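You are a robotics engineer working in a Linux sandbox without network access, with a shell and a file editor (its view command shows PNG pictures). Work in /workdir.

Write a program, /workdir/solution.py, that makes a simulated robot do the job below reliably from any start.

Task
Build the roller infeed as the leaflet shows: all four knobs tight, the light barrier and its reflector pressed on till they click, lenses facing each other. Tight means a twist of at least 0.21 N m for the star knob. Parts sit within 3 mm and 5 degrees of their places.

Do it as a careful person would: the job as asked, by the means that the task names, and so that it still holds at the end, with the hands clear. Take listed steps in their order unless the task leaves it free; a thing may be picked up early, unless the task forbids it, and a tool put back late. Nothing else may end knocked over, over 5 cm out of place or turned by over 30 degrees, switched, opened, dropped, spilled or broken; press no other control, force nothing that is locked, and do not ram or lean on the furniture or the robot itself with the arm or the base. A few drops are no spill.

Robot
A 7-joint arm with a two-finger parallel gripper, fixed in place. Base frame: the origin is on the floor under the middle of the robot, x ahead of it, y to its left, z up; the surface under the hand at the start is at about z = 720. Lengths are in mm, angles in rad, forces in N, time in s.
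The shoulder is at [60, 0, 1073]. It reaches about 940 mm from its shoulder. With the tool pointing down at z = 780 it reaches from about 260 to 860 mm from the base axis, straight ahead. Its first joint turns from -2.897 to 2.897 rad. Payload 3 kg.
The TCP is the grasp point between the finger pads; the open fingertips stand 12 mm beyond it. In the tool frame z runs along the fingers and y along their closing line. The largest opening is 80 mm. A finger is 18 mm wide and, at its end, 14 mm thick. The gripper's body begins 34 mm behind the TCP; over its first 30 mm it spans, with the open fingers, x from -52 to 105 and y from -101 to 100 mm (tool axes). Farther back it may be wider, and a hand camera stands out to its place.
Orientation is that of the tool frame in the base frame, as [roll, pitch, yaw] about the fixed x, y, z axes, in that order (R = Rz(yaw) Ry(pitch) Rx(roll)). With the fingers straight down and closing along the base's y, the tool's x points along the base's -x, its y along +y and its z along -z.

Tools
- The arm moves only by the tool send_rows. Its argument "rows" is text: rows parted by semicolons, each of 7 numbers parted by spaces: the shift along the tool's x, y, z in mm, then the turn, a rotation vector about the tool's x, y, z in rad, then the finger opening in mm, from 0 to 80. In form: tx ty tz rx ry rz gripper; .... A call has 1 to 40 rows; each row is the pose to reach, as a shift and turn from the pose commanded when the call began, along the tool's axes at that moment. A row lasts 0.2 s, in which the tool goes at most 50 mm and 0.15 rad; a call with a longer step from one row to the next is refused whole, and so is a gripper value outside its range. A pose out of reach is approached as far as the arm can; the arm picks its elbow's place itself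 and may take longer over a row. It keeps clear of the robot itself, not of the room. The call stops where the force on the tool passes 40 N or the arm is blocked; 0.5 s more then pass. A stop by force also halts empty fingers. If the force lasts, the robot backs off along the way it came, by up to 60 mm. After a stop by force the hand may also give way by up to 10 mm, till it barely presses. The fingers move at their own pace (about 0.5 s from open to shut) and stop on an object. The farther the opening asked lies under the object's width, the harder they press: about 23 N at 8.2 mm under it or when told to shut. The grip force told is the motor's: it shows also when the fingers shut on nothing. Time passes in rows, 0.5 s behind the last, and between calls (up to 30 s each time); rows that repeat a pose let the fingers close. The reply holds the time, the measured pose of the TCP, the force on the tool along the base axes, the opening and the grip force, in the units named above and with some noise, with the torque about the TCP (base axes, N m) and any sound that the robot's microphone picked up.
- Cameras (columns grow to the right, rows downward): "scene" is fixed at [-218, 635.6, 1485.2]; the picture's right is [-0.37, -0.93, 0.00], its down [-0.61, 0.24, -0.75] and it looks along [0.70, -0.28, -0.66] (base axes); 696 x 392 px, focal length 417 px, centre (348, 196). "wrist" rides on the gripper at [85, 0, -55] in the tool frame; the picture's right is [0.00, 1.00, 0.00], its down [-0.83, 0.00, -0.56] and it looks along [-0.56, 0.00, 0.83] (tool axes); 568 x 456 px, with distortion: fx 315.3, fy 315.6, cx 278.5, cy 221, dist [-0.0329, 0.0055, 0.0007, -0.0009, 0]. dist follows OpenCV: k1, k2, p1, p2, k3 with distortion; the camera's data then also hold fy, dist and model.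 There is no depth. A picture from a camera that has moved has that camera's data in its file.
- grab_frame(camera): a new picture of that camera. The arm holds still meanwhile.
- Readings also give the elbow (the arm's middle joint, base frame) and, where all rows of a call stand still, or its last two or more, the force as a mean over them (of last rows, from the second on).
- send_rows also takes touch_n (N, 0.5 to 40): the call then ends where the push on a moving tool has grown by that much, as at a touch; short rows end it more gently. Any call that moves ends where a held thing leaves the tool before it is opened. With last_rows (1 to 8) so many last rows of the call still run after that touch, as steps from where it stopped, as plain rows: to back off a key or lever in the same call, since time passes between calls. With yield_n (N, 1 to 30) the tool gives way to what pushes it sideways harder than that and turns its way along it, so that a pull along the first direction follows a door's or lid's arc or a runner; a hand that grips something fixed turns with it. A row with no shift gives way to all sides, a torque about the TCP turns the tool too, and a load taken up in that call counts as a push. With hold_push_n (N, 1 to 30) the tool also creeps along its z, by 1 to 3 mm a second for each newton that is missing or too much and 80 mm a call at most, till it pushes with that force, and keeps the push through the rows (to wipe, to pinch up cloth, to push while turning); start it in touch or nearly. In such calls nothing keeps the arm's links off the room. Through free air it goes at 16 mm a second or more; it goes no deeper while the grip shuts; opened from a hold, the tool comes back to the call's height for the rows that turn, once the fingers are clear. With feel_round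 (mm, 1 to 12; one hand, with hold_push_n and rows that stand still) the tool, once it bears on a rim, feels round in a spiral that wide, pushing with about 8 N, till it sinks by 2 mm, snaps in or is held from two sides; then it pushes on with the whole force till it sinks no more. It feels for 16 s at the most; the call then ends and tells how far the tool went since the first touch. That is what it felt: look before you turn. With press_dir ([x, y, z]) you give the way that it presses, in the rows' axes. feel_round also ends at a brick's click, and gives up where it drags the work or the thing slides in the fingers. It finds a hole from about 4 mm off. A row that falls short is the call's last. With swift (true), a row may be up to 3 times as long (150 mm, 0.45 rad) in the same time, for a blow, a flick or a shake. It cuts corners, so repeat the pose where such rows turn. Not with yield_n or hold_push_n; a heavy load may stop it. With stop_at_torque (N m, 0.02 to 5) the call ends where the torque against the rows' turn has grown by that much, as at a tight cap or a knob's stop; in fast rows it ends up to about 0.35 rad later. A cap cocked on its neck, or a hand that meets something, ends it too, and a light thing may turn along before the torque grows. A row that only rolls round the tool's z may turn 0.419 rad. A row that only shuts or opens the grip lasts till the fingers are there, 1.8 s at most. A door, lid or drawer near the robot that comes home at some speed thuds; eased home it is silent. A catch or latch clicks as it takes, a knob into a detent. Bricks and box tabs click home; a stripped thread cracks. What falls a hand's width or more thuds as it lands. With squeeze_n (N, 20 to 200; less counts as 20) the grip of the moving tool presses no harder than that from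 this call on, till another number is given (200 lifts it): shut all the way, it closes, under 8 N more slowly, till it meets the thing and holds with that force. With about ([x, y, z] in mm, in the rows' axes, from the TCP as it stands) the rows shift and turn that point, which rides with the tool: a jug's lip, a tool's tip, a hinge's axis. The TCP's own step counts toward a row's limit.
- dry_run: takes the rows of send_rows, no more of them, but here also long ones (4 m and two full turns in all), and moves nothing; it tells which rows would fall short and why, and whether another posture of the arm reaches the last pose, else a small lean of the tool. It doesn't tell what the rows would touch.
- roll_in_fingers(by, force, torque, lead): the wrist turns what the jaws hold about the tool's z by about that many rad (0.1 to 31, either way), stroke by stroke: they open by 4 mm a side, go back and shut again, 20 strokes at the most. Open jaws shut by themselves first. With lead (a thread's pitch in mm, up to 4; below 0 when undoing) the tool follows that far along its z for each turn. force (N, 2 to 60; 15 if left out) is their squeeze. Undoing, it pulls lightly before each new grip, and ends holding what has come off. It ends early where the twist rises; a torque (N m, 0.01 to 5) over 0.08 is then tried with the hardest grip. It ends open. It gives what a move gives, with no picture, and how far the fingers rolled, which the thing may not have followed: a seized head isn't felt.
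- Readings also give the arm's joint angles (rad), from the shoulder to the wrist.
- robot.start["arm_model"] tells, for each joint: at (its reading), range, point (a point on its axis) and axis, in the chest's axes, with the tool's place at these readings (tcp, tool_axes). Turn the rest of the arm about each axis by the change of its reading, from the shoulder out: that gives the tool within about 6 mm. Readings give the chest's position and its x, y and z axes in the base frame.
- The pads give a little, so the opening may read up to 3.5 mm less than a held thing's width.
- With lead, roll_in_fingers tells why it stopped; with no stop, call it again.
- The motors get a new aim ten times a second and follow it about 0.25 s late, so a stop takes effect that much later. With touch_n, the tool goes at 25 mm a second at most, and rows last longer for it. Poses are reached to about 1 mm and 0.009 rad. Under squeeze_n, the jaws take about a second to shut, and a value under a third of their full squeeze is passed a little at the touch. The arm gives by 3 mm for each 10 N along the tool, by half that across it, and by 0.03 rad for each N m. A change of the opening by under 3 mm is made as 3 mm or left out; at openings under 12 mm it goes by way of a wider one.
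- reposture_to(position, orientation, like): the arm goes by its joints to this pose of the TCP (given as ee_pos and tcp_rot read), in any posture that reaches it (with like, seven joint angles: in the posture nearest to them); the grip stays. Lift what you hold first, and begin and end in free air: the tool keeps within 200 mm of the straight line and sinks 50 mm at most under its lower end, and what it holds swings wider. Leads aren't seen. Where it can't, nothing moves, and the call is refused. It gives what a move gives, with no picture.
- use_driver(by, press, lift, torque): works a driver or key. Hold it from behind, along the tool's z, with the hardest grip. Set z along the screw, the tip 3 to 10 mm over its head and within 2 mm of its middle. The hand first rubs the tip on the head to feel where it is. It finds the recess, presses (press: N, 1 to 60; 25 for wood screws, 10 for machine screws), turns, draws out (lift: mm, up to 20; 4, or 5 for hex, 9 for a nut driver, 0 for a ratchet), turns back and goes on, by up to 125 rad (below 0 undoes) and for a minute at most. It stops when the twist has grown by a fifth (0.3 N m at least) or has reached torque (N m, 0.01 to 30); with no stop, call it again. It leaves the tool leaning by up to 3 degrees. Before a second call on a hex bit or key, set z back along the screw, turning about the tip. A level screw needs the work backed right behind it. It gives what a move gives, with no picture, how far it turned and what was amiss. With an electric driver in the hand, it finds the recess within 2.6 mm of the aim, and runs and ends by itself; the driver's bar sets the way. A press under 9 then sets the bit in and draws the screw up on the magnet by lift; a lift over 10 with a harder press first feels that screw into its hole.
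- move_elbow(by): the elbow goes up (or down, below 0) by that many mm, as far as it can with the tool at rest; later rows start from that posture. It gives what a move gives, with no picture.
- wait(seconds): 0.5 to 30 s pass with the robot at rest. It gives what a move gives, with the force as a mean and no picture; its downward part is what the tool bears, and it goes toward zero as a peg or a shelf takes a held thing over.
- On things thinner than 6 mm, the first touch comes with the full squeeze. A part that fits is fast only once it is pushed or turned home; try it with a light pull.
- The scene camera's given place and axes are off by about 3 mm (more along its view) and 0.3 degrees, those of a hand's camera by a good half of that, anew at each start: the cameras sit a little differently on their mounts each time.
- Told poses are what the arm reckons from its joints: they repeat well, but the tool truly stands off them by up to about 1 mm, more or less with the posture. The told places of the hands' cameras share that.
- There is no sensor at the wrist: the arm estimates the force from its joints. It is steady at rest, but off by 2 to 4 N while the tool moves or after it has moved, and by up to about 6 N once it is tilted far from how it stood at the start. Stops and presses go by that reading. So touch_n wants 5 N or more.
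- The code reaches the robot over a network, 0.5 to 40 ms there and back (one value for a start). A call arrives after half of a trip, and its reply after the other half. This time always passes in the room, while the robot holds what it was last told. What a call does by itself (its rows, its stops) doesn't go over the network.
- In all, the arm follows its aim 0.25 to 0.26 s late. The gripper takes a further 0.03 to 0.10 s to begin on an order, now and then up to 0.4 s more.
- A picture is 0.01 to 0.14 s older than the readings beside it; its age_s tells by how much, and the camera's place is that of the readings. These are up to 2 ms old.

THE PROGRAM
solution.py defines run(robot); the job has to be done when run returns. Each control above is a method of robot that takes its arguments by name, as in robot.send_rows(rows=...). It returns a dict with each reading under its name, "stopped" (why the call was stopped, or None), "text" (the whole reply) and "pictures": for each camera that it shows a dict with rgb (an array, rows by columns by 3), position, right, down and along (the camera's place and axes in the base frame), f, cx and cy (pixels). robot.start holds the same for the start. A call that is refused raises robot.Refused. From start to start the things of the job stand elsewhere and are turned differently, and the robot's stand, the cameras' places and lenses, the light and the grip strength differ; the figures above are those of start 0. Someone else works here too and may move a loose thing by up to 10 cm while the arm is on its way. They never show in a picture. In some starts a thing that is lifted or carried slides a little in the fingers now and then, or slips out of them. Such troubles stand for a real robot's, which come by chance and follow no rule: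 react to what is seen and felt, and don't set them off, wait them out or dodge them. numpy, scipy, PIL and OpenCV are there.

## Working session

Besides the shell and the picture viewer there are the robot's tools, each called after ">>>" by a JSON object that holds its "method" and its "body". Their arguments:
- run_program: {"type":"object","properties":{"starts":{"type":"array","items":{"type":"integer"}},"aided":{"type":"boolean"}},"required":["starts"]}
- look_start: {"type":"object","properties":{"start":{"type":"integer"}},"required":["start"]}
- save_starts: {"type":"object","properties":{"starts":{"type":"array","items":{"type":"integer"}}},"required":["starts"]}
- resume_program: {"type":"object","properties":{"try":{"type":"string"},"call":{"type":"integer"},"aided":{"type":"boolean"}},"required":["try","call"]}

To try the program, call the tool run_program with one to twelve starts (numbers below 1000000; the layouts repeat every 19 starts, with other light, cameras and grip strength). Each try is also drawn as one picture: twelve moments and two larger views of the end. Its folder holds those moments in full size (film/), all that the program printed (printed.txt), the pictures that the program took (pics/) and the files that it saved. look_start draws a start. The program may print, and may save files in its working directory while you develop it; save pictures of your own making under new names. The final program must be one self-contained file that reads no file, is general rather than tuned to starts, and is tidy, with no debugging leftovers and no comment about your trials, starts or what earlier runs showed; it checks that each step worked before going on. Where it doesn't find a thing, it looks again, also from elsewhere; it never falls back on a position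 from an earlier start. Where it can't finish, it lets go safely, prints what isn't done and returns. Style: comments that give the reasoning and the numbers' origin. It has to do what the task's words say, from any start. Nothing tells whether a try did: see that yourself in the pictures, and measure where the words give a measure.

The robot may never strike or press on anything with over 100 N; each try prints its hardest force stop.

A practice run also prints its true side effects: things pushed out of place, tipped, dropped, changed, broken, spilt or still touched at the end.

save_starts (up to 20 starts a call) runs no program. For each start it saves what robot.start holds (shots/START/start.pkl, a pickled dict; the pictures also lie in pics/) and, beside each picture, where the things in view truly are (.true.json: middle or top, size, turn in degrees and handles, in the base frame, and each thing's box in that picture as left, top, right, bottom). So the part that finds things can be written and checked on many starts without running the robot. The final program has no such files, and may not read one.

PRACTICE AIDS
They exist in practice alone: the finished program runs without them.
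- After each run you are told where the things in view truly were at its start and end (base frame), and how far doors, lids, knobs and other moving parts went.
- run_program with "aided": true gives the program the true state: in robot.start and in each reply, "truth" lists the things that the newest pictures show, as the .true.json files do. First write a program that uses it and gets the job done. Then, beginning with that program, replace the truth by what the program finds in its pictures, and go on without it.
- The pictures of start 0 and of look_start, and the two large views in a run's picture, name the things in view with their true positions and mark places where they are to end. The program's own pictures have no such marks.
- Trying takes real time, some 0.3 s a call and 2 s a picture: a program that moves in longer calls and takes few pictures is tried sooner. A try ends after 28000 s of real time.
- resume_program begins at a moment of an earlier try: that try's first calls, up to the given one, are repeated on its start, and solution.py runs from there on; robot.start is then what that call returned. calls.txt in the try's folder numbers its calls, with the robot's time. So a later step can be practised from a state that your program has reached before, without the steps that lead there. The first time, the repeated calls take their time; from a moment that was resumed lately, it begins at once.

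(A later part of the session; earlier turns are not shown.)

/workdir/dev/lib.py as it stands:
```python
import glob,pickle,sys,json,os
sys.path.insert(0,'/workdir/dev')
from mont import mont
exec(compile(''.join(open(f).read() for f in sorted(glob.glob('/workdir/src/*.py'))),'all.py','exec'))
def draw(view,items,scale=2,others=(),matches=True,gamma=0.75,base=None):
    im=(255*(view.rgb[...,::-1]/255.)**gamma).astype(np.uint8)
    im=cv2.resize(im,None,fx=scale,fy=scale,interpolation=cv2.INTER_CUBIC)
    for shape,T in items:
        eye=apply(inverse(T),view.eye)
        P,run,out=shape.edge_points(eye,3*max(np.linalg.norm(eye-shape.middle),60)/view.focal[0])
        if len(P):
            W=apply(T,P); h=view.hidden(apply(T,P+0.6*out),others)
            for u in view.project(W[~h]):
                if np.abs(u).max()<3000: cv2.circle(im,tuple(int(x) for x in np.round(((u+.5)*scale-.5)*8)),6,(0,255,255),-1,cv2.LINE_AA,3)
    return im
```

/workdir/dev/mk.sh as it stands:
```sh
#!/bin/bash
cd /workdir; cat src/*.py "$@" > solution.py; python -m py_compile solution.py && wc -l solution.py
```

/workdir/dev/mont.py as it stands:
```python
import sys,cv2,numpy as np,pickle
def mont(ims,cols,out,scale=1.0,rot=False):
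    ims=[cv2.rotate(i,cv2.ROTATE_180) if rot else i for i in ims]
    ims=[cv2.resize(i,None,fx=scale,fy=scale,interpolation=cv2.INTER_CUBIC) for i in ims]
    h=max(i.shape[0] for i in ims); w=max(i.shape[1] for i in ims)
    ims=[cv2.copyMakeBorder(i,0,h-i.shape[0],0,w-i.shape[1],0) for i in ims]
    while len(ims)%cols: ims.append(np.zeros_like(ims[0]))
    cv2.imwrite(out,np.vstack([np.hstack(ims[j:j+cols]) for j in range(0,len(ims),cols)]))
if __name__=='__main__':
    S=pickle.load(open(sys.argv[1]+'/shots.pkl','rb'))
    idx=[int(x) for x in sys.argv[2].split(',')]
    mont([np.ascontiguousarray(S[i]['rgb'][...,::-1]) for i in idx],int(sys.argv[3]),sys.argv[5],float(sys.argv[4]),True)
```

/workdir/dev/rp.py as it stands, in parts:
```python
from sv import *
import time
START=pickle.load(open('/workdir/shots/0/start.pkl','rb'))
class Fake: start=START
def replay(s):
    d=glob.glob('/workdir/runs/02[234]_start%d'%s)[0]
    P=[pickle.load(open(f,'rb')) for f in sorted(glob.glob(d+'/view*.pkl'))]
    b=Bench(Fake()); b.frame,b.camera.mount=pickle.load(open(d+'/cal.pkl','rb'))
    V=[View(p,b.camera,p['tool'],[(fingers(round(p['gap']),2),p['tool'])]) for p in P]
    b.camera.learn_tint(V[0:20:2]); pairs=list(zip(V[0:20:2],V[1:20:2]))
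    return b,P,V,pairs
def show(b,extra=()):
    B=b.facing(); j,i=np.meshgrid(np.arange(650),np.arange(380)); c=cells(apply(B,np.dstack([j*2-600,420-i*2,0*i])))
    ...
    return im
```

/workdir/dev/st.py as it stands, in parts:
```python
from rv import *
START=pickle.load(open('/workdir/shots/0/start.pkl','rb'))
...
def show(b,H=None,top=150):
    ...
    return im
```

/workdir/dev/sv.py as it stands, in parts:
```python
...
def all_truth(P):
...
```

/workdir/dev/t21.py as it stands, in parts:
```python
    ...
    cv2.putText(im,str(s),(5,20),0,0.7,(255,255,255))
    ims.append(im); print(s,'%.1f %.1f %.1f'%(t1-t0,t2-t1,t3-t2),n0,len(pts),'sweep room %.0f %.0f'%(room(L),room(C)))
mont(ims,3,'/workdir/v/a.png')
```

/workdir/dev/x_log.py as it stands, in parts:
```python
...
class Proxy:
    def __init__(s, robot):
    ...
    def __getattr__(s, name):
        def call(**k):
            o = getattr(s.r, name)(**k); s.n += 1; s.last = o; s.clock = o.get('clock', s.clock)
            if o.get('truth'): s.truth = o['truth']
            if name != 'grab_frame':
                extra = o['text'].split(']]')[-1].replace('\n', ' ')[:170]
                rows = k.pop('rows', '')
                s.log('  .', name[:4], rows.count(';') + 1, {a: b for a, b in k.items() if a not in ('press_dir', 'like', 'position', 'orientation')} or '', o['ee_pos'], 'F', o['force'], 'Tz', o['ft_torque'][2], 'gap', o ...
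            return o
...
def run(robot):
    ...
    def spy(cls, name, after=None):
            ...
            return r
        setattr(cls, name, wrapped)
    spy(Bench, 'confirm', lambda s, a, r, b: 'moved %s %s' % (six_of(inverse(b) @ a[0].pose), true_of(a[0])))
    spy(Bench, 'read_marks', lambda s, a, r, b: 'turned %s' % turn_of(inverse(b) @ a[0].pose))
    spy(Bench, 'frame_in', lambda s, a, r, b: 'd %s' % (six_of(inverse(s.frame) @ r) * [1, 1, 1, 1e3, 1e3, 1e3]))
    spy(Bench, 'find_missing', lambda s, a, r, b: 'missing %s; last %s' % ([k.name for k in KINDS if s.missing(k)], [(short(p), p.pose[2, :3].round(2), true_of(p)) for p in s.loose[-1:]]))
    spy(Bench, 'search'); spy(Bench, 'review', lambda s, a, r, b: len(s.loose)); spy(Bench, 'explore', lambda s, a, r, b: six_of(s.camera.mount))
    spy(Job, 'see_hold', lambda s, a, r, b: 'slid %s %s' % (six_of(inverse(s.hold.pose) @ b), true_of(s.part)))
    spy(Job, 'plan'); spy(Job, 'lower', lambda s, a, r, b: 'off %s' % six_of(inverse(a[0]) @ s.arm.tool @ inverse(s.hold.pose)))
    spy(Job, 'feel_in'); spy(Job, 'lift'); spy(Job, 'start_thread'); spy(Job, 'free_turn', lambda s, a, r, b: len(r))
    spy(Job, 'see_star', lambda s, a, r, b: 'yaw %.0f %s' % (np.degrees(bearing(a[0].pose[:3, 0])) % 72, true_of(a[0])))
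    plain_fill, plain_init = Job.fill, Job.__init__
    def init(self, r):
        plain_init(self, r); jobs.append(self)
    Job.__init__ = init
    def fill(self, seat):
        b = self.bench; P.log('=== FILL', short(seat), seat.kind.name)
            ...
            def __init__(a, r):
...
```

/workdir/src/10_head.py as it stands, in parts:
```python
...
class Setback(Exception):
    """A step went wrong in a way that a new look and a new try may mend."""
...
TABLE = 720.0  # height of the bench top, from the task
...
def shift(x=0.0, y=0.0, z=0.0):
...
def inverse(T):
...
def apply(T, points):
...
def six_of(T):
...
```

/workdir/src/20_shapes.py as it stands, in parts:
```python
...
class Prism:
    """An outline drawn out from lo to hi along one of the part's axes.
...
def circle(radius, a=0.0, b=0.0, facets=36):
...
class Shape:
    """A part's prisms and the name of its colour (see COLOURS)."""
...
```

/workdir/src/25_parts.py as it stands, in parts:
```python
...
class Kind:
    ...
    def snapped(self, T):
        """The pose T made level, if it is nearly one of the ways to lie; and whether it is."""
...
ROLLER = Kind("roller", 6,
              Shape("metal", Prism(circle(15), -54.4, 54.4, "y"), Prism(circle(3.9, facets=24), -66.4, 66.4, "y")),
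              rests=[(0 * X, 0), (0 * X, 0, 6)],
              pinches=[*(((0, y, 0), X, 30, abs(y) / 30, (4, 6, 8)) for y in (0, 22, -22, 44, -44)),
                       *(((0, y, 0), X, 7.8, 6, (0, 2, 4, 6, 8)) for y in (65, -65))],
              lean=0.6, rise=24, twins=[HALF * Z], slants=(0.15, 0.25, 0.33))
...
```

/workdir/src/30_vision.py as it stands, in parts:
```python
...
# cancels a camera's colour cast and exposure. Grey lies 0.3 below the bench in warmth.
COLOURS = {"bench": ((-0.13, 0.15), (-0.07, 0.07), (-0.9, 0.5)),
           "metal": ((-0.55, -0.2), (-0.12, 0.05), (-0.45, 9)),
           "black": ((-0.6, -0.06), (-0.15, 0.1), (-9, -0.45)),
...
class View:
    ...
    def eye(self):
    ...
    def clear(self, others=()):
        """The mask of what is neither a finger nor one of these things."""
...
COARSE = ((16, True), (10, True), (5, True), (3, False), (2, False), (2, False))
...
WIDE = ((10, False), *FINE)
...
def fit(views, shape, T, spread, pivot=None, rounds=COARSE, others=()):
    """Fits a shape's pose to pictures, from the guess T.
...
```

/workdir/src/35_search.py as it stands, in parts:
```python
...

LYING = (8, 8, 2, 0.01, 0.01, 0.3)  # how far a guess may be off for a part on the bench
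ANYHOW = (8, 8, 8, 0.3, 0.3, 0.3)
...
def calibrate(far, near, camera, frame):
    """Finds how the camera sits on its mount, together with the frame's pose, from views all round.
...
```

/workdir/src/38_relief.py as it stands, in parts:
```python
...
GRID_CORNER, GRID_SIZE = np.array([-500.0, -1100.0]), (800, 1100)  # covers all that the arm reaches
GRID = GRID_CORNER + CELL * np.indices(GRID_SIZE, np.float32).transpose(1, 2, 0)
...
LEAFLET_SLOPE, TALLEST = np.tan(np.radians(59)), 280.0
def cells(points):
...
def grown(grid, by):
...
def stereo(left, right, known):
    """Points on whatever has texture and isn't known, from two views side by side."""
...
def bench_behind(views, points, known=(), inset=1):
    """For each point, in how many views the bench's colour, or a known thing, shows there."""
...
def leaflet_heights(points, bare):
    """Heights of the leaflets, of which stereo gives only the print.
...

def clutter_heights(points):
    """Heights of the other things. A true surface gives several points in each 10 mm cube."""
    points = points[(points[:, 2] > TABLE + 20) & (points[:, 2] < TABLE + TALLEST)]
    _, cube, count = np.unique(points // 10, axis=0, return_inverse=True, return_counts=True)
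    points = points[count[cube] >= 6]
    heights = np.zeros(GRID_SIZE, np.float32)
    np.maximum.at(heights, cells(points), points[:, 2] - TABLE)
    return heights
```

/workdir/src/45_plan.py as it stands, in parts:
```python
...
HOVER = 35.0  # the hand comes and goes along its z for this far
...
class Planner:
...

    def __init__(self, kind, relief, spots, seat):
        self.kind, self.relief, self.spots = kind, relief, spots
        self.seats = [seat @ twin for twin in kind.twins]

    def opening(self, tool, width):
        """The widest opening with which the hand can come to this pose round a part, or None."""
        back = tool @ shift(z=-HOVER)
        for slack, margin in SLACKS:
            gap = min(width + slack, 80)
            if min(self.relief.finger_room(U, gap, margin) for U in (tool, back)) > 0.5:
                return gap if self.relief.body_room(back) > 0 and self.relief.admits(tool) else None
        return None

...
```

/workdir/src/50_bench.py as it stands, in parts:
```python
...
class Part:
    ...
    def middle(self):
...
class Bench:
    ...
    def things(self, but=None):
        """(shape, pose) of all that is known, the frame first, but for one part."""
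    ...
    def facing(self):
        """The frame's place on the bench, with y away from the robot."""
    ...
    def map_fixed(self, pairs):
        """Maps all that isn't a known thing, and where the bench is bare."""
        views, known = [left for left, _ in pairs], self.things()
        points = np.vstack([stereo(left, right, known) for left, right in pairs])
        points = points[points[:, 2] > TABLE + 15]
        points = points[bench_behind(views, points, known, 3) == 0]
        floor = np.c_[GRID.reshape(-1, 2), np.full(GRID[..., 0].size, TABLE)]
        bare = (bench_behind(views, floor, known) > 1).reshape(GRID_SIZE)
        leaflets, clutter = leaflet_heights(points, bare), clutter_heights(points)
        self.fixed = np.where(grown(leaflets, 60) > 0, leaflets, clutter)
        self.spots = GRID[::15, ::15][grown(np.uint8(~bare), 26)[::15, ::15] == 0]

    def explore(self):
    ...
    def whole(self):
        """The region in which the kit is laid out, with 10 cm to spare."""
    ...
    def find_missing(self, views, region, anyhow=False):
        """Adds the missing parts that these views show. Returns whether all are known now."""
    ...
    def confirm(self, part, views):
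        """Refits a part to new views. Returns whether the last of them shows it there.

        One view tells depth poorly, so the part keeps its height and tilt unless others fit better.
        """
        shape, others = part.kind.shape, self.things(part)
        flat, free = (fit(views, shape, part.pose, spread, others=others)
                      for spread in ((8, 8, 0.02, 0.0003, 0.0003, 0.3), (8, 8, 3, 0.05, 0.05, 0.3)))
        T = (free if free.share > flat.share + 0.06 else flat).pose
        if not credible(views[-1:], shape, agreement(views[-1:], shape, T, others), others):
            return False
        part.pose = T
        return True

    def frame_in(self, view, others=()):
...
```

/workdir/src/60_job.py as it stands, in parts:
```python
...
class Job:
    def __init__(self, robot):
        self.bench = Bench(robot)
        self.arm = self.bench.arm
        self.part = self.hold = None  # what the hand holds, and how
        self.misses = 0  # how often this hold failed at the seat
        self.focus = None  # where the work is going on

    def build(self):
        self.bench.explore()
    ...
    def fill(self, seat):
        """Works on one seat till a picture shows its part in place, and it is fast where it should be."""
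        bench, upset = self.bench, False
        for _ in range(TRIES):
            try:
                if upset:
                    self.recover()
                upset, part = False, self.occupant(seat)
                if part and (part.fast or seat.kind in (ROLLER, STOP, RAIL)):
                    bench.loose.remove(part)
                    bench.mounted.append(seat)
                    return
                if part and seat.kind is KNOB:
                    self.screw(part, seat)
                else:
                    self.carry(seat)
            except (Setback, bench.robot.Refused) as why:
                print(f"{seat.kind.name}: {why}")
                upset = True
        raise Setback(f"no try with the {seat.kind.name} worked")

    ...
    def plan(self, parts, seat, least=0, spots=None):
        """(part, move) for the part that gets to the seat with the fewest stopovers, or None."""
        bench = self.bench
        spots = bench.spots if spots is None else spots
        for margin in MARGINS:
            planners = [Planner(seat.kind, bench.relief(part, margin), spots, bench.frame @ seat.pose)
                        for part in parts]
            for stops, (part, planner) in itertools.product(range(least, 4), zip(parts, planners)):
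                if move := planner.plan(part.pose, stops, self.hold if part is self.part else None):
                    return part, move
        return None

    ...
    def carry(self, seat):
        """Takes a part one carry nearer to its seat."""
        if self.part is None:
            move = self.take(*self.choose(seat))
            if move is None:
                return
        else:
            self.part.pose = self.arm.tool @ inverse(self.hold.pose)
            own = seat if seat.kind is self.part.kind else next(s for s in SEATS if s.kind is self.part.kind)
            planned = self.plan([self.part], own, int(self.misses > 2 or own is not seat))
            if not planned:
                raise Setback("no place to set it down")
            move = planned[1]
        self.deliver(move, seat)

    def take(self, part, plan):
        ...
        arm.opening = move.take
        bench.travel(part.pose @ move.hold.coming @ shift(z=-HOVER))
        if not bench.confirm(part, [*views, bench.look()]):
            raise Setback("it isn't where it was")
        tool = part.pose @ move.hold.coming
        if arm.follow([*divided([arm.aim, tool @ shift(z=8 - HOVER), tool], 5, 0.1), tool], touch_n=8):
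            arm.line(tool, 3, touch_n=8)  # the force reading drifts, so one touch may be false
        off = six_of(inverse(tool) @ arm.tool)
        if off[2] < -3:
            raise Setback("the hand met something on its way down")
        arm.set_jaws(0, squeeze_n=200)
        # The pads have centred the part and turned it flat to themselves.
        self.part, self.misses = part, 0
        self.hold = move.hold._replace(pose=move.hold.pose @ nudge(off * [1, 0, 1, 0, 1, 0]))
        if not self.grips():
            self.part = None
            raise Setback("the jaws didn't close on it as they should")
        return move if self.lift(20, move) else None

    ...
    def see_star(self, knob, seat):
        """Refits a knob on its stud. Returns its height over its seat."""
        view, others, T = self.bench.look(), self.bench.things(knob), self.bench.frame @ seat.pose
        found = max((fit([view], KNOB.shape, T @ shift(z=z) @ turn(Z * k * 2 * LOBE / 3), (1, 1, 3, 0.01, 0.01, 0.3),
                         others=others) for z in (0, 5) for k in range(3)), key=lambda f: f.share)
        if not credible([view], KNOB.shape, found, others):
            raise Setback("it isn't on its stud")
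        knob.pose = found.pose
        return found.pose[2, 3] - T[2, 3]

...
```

```bash
cd /workdir && python - <<'E'
import re
def sub(f,a,b,n=1):
    s=open(f).read(); assert s.count(a)>=1,(f,a); open(f,'w').write(s.replace(a,b,n))
sub('src/25_parts.py','''              Shape("metal", Prism(circle(15), -54.4, 54.4, "y"), Prism(circle(3.9, facets=24), -66.4, 66.4, "y")),
''','''              Shape("grey", Prism(circle(15), -51.4, 51.4, "y"), Prism(circle(12.4), -55.3, 55.3, "y", "lo hi"),
                    Prism(circle(3.9, facets=24), -66, 66, "y")),
''')
sub('src/30_vision.py','''COLOURS = {"bench": ((-0.13, 0.15), (-0.07, 0.07), (-0.9, 0.5)),
''','''COLOURS = {"bench": ((-0.13, 0.38), (-0.07, 0.07), (-0.9, 0.5)),  # with the rollers' board
           "grey": ((-0.55, -0.17), (-0.12, 0.05), (-9, 9)),
''')
sub('src/38_relief.py','''def clutter_heights(points):
    """Heights of the other things. A true surface gives several points in each 10 mm cube."""
    points = points[(points[:, 2] > TABLE + 20) & (points[:, 2] < TABLE + TALLEST)]
    _, cube, count = np.unique(points // 10, axis=0, return_inverse=True, return_counts=True)
    points = points[count[cube] >= 6]
    heights = np.zeros(GRID_SIZE, np.float32)
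    np.maximum.at(heights, cells(points), points[:, 2] - TABLE)
    return heights
''','''def clutter_heights(points, bare):
    """Heights of the other things. A true surface gives several points in each 10 mm cube."""
    points = points[(points[:, 2] > TABLE + 20) & (points[:, 2] < TABLE + TALLEST)]
    _, cube, count = np.unique(points // 10, axis=0, return_inverse=True, return_counts=True)
    points = points[count[cube] >= 6]
    heights = np.zeros(GRID_SIZE, np.float32)
    np.maximum.at(heights, cells(points), points[:, 2] - TABLE)
    return heights * grown(cv2.erode(np.uint8(~bare), np.ones((3, 3))), 12)


def plain_heights(views, bare, known):
    """Plain things give no stereo. What covers the bench counts as up to 50 mm high, where no view sees past it."""
    _, labels, sizes, _ = cv2.connectedComponentsWithStats(np.uint8(bare))
    rim = cv2.convexHull(cv2.findNonZero(np.uint8(labels == 1 + sizes[1:, cv2.CC_STAT_AREA].argmax())))
    standing = cv2.fillConvexPoly(np.zeros(GRID_SIZE, np.uint8), rim, 1).astype(bool) & ~bare
    heights = np.zeros(GRID_SIZE, np.float32)
    for height in range(10, 51, 10):
        points = np.c_[GRID[standing], np.full(standing.sum(), TABLE + height - 5)]
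        standing[standing] = bench_behind(views, points, known) == 0
        heights[standing] = height
    return cv2.morphologyEx(heights, cv2.MORPH_OPEN, np.ones((7, 7)))
''')
sub('src/50_bench.py','''        leaflets, clutter = leaflet_heights(points, bare), clutter_heights(points)
        self.fixed = np.where(grown(leaflets, 60) > 0, leaflets, clutter)
        self.spots = GRID[::15, ::15][grown(np.uint8(~bare), 26)[::15, ::15] == 0]
''','''        leaflets = leaflet_heights(points, bare)
        clutter = np.maximum(clutter_heights(points, bare), plain_heights(views, bare, known))
        self.fixed = np.where(grown(leaflets, 60) > 0, leaflets, clutter)
        for part in self.loose:
            if part.kind is ROLLER and part.middle[2] > TABLE + 18:
                # The board shows only in its rollers. It has six bays 50 mm apart, with ribs 10.5 mm high.
                across, along = np.abs(apply(inverse(part.pose), floor)[:, :2]).T.reshape(2, *GRID_SIZE)
                self.fixed = np.maximum(self.fixed, np.float32(10.5) * ((across < 38) & (along < 70)))
                bare &= (across > 135) | (along > 85)
        self.spots = GRID[::15, ::15][grown(np.uint8(~bare), 26)[::15, ::15] == 0]
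''')
E
cd dev && cat > t33.py <<'E'
from rp import *
from st import show
for s in eval(sys.argv[1]):
    t0=time.time(); b,P,V,pairs=replay(s); b.camera.mount=np.eye(4)
    b.frame=calibrate(V[0:20:2],V[20:],b.camera,b.frame); b.find_missing(V[0:20:2],b.whole()); t1=time.time(); b.map_fixed(pairs)
    pickle.dump(dict(frame=b.frame,mount=b.camera.mount,tint=b.camera.tint,loose=[(p.kind.name,p.pose) for p in b.loose],fixed=b.fixed.astype(np.float16),spots=b.spots,mounted=0,linkage=b.arm.linkage.__dict__),open('/tmp/sn%d.pkl'%s,'wb'))
    tr=all_truth(P); e=[min((p.middle-t['centre'] for t in tr if t['name']=='roller'),key=np.linalg.norm).round(1) for p in b.loose if p.kind is ROLLER]
    print(s,len(b.loose),'%.0f %.0f'%(t1-t0,time.time()-t1),'max',np.abs(e).max(0),[x for x in e if np.linalg.norm(x)>3],flush=True)
    im=show(b); 
    for q in apply(inverse(b.facing()),np.c_[b.spots,b.spots[:,0]*0]): cv2.circle(im,(int((q[0]+650)/2),int((420-q[1])/2)),1,(90,90,90),-1)
    cv2.putText(im,str(s),(5,20),0,0.7,(255,255,255)); cv2.imwrite('/tmp/m%d.png'%s,im)
E
(python t33.py "range(39,49)" > /tmp/a.txt 2>&1 & python t33.py "range(49,58)" > /tmp/b.txt 2>&1; wait; cat /tmp/a.txt /tmp/b.txt); python -c "
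from lib import *
mont([cv2.imread('/tmp/m%d.png'%s) for s in range(39,51)],3,'/workdir/v/a.png')"
```

```text
39 15 34 7 max [1.9 0.7 6. ] [array([-0.1,  0.6, -6. ])]
40 15 33 5 max [2.6 2.7 0. ] [array([2.6, 2.7, 0. ])]
41 15 33 5 max [0.7 1.  6. ] [array([ 0.1, -0.4, -6. ])]
42 15 24 9 max [1.5 1.1 0. ] []
43 15 28 5 max [2.4 1.4 3. ] [array([-2.4, -1.4,  3. ])]
44 15 28 6 max [1.2 0.6 6. ] [array([ 0.7, -0.2, -6. ])]
45 15 29 6 max [1.2 2.5 6. ] [array([-1.2, -0.1, -6. ]), array([ 0.2,  0.9, -6. ])]
46 15 32 4 max [0.9 1.7 2. ] []
47 15 24 3 max [2. 1. 6.] [array([ 0.5, -0.5, -6. ])]
48 15 19 3 max [0.8 0.5 0. ] []
49 15 32 5 max [0.6 1.6 6. ] [array([-0.2,  0.8, -6. ])]
50 15 29 7 max [1.6 1.  0. ] []
51 15 31 4 max [1.3 0.6 0. ] []
52 15 22 7 max [0.9 0.5 0. ] []
53 15 28 3 max [0.9 1.2 0. ] []
54 15 28 5 max [1.3 0.8 0. ] []
55 15 27 4 max [0.7 2.1 6. ] [array([-0.7,  0.2, -6. ])]
56 15 30 5 max [0.9 0.6 6. ] [array([-0.1,  0.5, -6. ]), array([ 0.9,  0.6, -6. ])]
57 15 35 5 max [0.8 0.7 6. ] [array([-0.6, -0.2, -6. ])]
```

View /workdir/v/a.png

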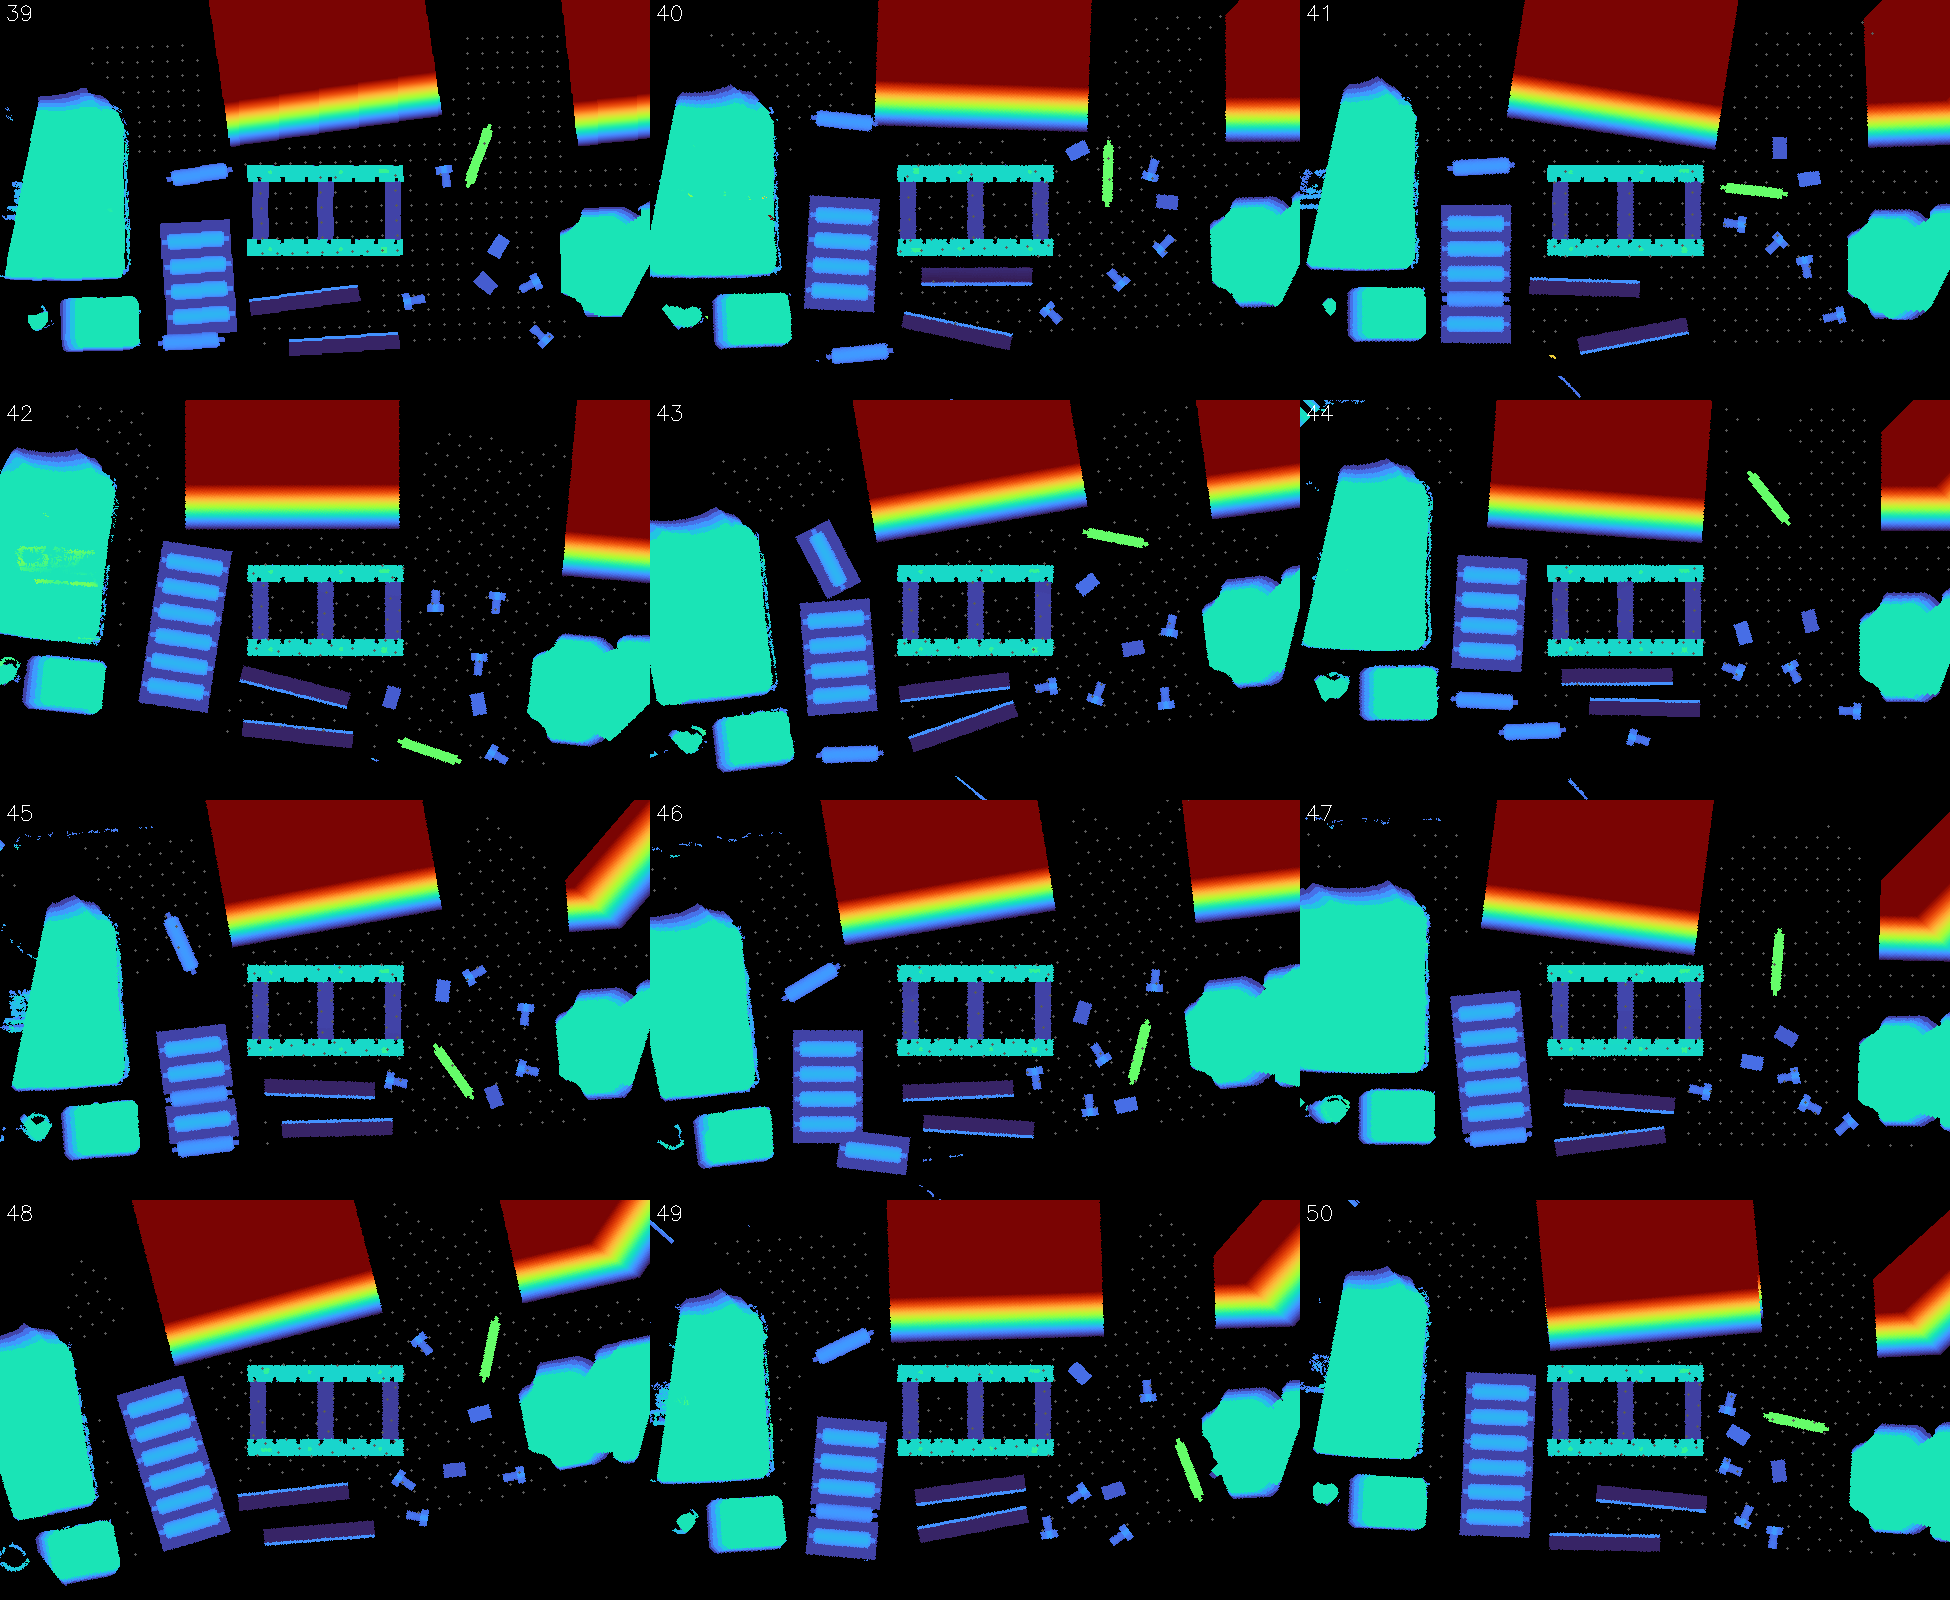

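```bash
cd /workdir && cat > dev/ed.py <<'E'
def sub(f,a,b,n=1):
    import glob; f=glob.glob('/workdir/src/%s*'%f)[0] if f[0].isdigit() else f
    s=open(f).read(); assert s.count(a)>=1,(f,a); open(f,'w').write(s.replace(a,b,n))
def cut(f,a,b,new):
    import glob; f=glob.glob('/workdir/src/%s*'%f)[0] if f[0].isdigit() else f
    s=open(f).read(); i=s.index(a); j=s.index(b,i+1) if b else len(s); open(f,'w').write(s[:i]+new+s[j:])
E
cd dev && python - <<'E'
from ed import *
cut('38','def clutter_heights',None,'''def clutter_heights(points, bare):
    """Heights of the other things. A true surface gives several points in each 10 mm cube.

    Plain faces give no stereo: what covers the bench counts as high as the points near it, up to 50 mm.
    """
    points = points[(points[:, 2] > TABLE + 20) & (points[:, 2] < TABLE + TALLEST)]
    _, cube, count = np.unique(points // 10, axis=0, return_inverse=True, return_counts=True)
    points = points[count[cube] >= 6]
    heights = np.zeros(GRID_SIZE, np.float32)
    np.maximum.at(heights, cells(points), points[:, 2] - TABLE)
    _, labels, sizes, _ = cv2.connectedComponentsWithStats(np.uint8(bare))
    rim = cv2.convexHull(cv2.findNonZero(np.uint8(labels == 1 + sizes[1:, cv2.CC_STAT_AREA].argmax())))
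    covered = cv2.fillConvexPoly(np.zeros(GRID_SIZE, np.uint8), rim, 1) & ~bare
    covered = cv2.morphologyEx(covered, cv2.MORPH_OPEN, np.ones((7, 7)))
    heights *= grown(covered, 12)
    return np.maximum(heights, np.minimum(grown(heights, 100), 50) * covered)


''')
sub('50','''        clutter = np.maximum(clutter_heights(points, bare), plain_heights(views, bare, known))
        self.fixed = np.where(grown(leaflets, 60) > 0, leaflets, clutter)
''','''        near = grown(leaflets, 60) > 0
        self.fixed = np.where(near, leaflets, clutter_heights(points[~near[cells(points)]], bare))
''')
cut('50','        shape, others = part.kind.shape, self.things(part)\n','        if not credible','''        shape, others = part.kind.shape, self.things(part)
        free = max((fit(views, shape, part.pose, (8, 8, 4, 0.05, 0.05, 0.3), rounds=rounds, others=others)
                    for rounds in (WIDE, COARSE)), key=lambda f: f.share)
        lying, snaps = part.kind.snapped(free.pose)
        flat = max((fit(views, shape, T, (8, 8, 0.02, 0.0003, 0.0003, 0.3), rounds=rounds, others=others)
                    for T, rounds in [(part.pose, WIDE), (part.pose, COARSE), (lying, WIDE)][:2 + snaps]),
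                   key=lambda f: f.share)
        T = (free if free.share > flat.share + 0.06 else flat).pose
''')
sub('35','LYING = (8, 8, 2,','LYING = (8, 8, 4,')
sub('45','''    def __init__(self, kind, relief, spots, seat):
        self.kind, self.relief, self.spots = kind, relief, spots
''','''    def __init__(self, kind, relief, spots, seat, blocked):
        self.kind, self.relief, self.spots, self.blocked = kind, relief, spots, blocked
''')
sub('45','''        back = tool @ shift(z=-HOVER)
''','''        if any((np.abs(six_of(inverse(U) @ tool)) < (15, 15, 15, 0.15, 0.15, 0.15)).all() for U in self.blocked):
            return None
        back = tool @ shift(z=-HOVER)
''')
sub('60','''bench.frame @ seat.pose)
                        for part in parts]''','''bench.frame @ seat.pose, self.blocked)
                        for part in parts]''')
sub('60','''        self.focus = None  # where the work is going on
''','''        self.focus = None  # where the work is going on
        self.blocked = []  # poses of the tool that something unseen kept it from
''')
sub('60','''        if not planned:
            raise Setback("the hand has no room to take it")''','''        if not planned:
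            self.blocked.clear()
            raise Setback("the hand has no room to take it")''')
sub('60','''        if off[2] < -3:
''','''        if off[2] < -3:
            self.blocked.append(tool)
''')
sub('60','''        bench, upset = self.bench, False
''','''        bench, upset, self.blocked = self.bench, False, []
''')
sub('x_log.py',"""o['ee_pos'], 'F'""","""o['ee_pos'], 'F'""")
sub('x_log.py',"""    spy(Job, 'plan');""","""    spy(Bench, 'travel', lambda s, a, r, b: 'err %s' % (six_of(inverse(s.arm.aim) @ s.arm.tool) * [1, 1, 1, 1e3, 1e3, 1e3]))
    spy(Job, 'plan');""")
E
(python t33.py "range(39,49)" > /tmp/a.txt 2>&1 & python t33.py "range(49,58)" > /tmp/b.txt 2>&1; wait; cat /tmp/a.txt /tmp/b.txt); python -c "
from lib import *
mont([cv2.imread('/tmp/m%d.png'%s)[50:] for s in (39,42,48,49,51,52,53,54,55,56,57,46)],3,'/workdir/v/a.png')"; ./mk.sh dev/x_log.py
```

```text
39 15 32 3 max [2.  0.6 6. ] [array([ 0. ,  0.3, -6. ])]
40 15 32 4 max [2.7 3.3 0. ] [array([2.7, 3.3, 0. ])]
41 15 33 4 max [0.7 1.  0. ] []
42 15 24 4 max [1.4 1.1 0. ] []
43 15 29 8 max [2.6 1.7 3. ] [array([-2.5, -1.7,  3. ])]
44 15 32 4 max [1.2 0.6 6. ] [array([ 0.8, -0.3, -6. ])]
45 15 29 3 max [1.2 2.4 6. ] [array([-1.2, -0. , -6. ])]
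46 15 31 3 max [0.9 1.7 2. ] []
47 15 32 3 max [2.  0.9 0. ] []
48 15 27 3 max [0.7 0.4 0. ] []
49 15 32 5 max [0.6 1.7 6. ] [array([-0.2,  0.8, -6. ])]
50 15 27 3 max [1.6 1.1 0. ] []
51 15 31 6 max [1.3 0.6 0. ] []
52 15 33 5 max [0.9 0.6 0. ] []
53 15 33 3 max [0.9 1.2 0. ] []
54 15 32 5 max [1.2 0.8 0. ] []
55 15 33 4 max [0.5 1.9 0. ] []
56 15 30 3 max [0.9 0.7 6. ] [array([ 0.9,  0.7, -6. ])]
57 15 33 7 max [0.8 0.7 0. ] []
1979 solution.py
```

View /workdir/v/a.png

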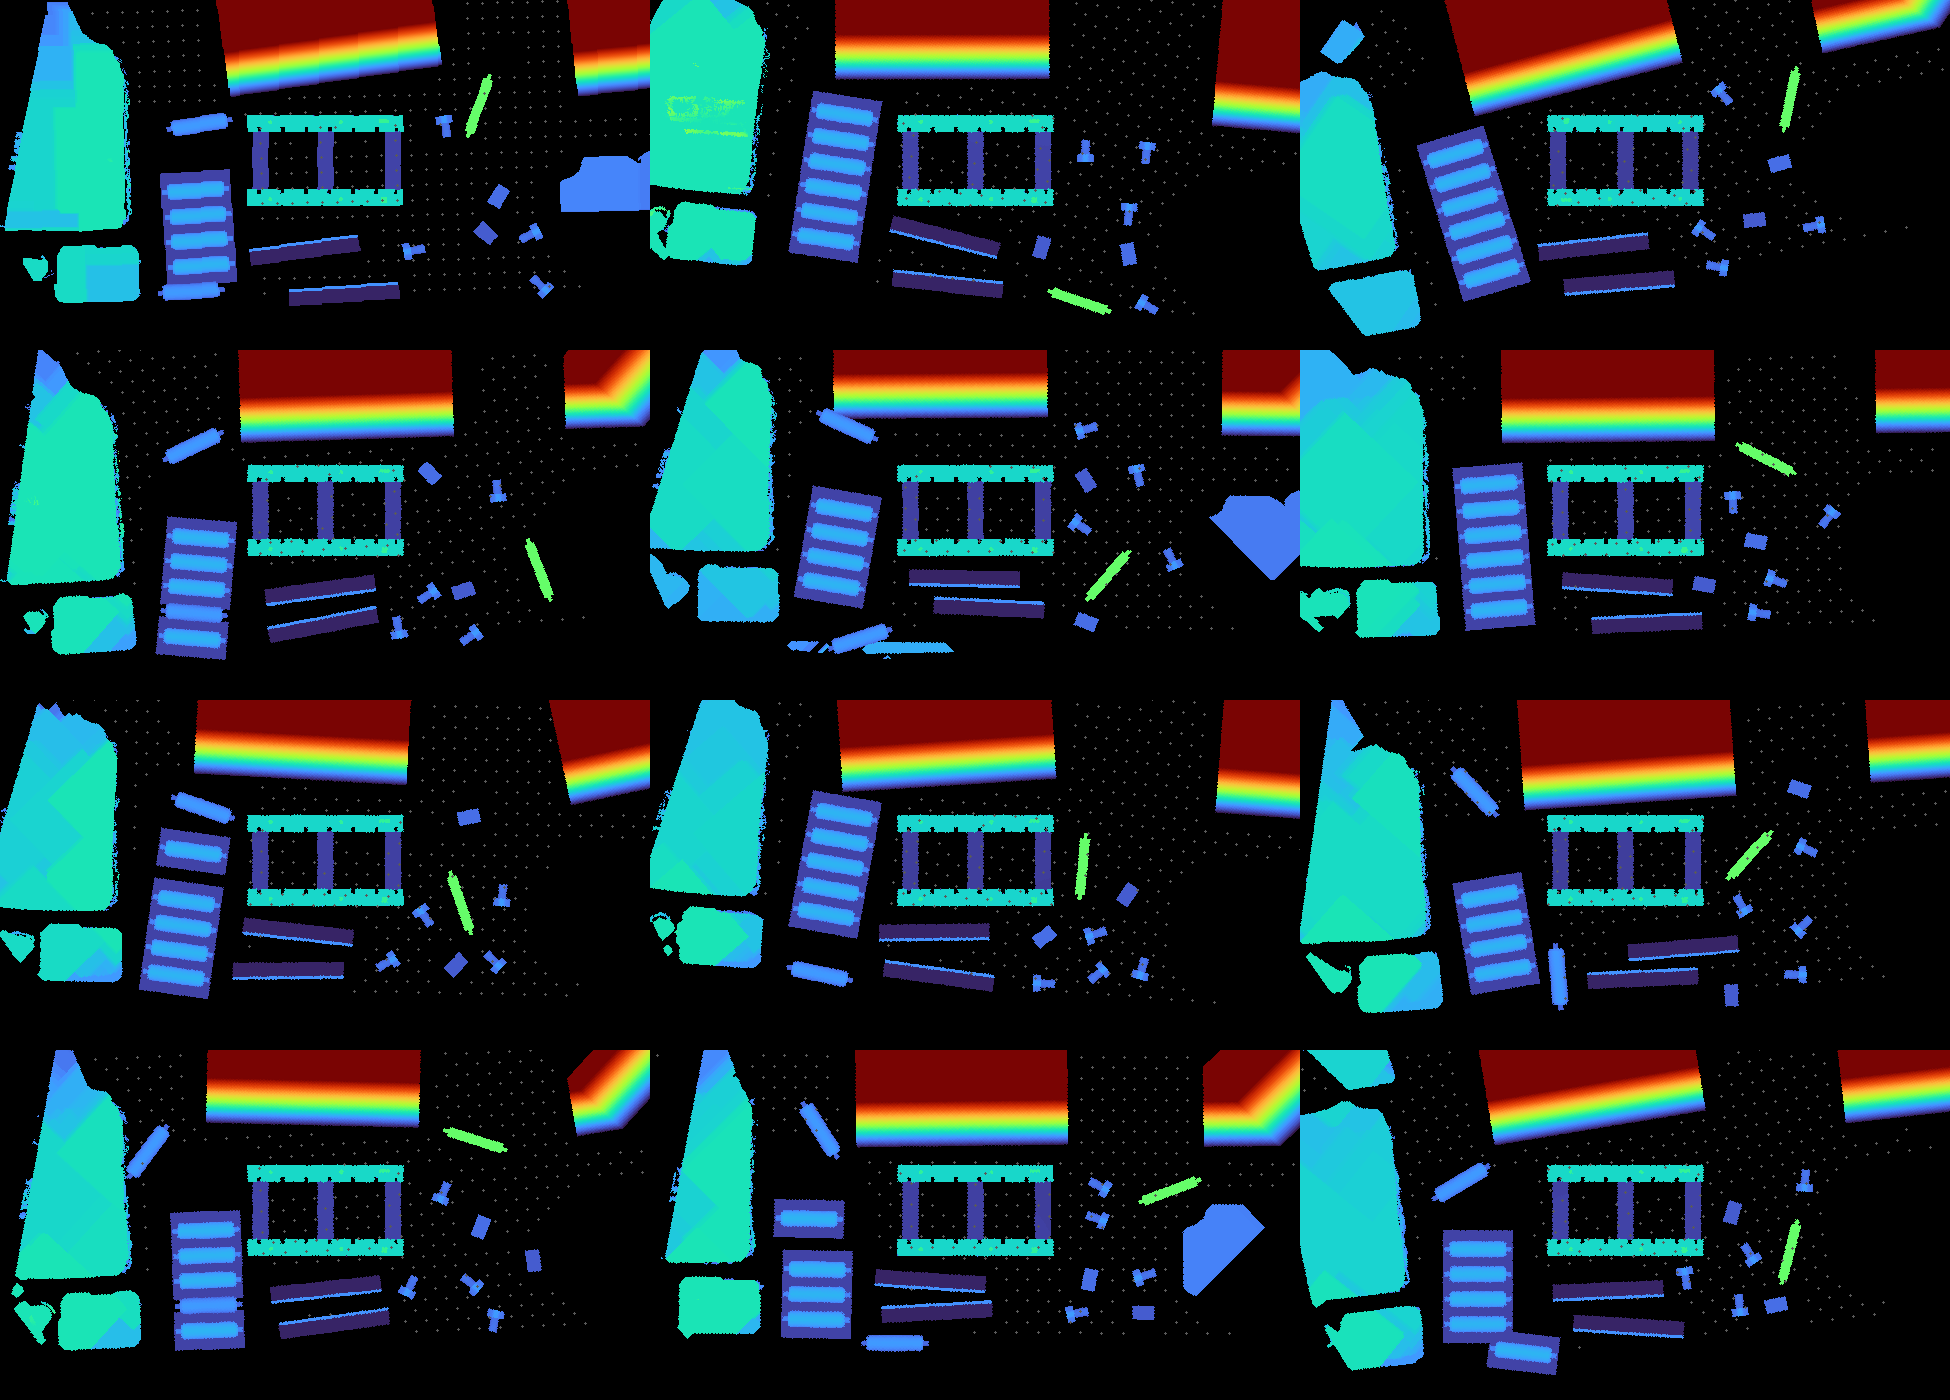

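```bash
cd /workdir/dev && python - <<'E'
from ed import *
sub('38','''    covered = cv2.fillConvexPoly(np.zeros(GRID_SIZE, np.uint8), rim, 1) & ~bare
    covered = cv2.morphologyEx(covered, cv2.MORPH_OPEN, np.ones((7, 7)))
''','''    beyond = grown(cv2.fillConvexPoly(np.ones(GRID_SIZE, np.uint8), rim, 0), 24)
    covered = cv2.morphologyEx(np.uint8(~bare & (beyond == 0)), cv2.MORPH_OPEN, np.ones((7, 7)))
''')
E
./mk.sh dev/x_log.py
```

```text
1979 solution.py
```

>>> {"method": "run_program", "body": {"starts": [19], "aided": true}}

```text
start 19: the program ran to its end; ended at 847 s after 483 calls; force stops 0; side effects: none; picture: runs/026_start19/film.png
truly, at the start (base frame, mm): roller frame middle [574.0, 394.0, 748.0], turned -45.0 degrees; roller middle [194.0, 463.0, 741.0], turned 44.0 degrees; roller middle [230.0, 498.0, 741.0], turned 44.0 degrees; roller middle [266.0, 533.0, 741.0], turned 44.0 degrees; roller middle [273.0, 319.0, 735.0], turned -135.0 degrees; roller middle [325.0, 616.0, 741.0], turned 44.0 degrees; roller middle [466.0, 728.0, 735.0], turned -12.0 degrees; guide rail middle [410.0, 357.0, 734.0], turned -48.0 degrees; guide rail middle [376.0, 304.0, 734.0], turned 138.0 degrees; end stop middle [878.0, 148.0, 753.0], turned 66.0 degrees; star knob middle [722.0, 63.0, 735.0], turned -27.0 degrees; star knob middle [784.0, 254.0, 735.0], turned 107.0 degrees; star knob middle [574.0, 104.0, 735.0], turned -34.0 degrees; star knob middle [735.0, 212.0, 735.0], turned 115.0 degrees; light barrier middle [638.0, 135.0, 730.0], turned -55.0 degrees; reflector middle [668.0, 12.0, 728.0], turned -135.0 degrees
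truly, at the end (base frame, mm): roller frame middle [574.0, 394.0, 748.0], turned -45.0 degrees; roller middle [612.0, 355.0, 757.0], turned -45.0 degrees; roller middle [579.0, 389.0, 757.0], turned -45.0 degrees; roller middle [512.0, 455.0, 757.0], turned -45.0 degrees; roller middle [546.0, 422.0, 757.0], turned 135.0 degrees; roller middle [479.0, 488.0, 757.0], turned -45.0 degrees; roller middle [647.0, 322.0, 757.0], turned -45.0 degrees; guide rail middle [598.0, 475.0, 780.0], turned -45.0 degrees; guide rail middle [494.0, 369.0, 780.0], turned 135.0 degrees; end stop middle [673.0, 294.0, 765.0], turned 136.0 degrees; star knob middle [722.0, 63.0, 735.0], turned -27.0 degrees; star knob middle [758.0, 253.0, 734.0], turned -124.0 degrees; star knob middle [574.0, 104.0, 735.0], turned -34.0 degrees; star knob middle [703.0, 157.0, 735.0], turned 154.0 degrees; light barrier middle [638.0, 135.0, 730.0], turned -55.0 degrees; reflector middle [668.0, 12.0, 728.0], turned -135.0 degrees
guide rail: it didn't go home
star knob: it didn't stay as it was set down
star knob: it didn't stay as it was set down
star knob: how it sits in the fingers can't be told
star knob: it isn't where it was
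star knob: it isn't where it was
star knob: it isn't where it was
star knob: it isn't where it was
star knob: it isn't where it was
star knob: it isn't where it was
star knob: it isn't where it was
star knob: it isn't where it was
star knob: it isn't where it was
star knob: it isn't where it was
star knob: it isn't where it was
star knob: it isn't where it was
Stopped: no try with the star knob worked.
Not mounted: star knob, star knob, star knob, star knob, reflector, light barrier.
calls 483 real 526 sim 847
```

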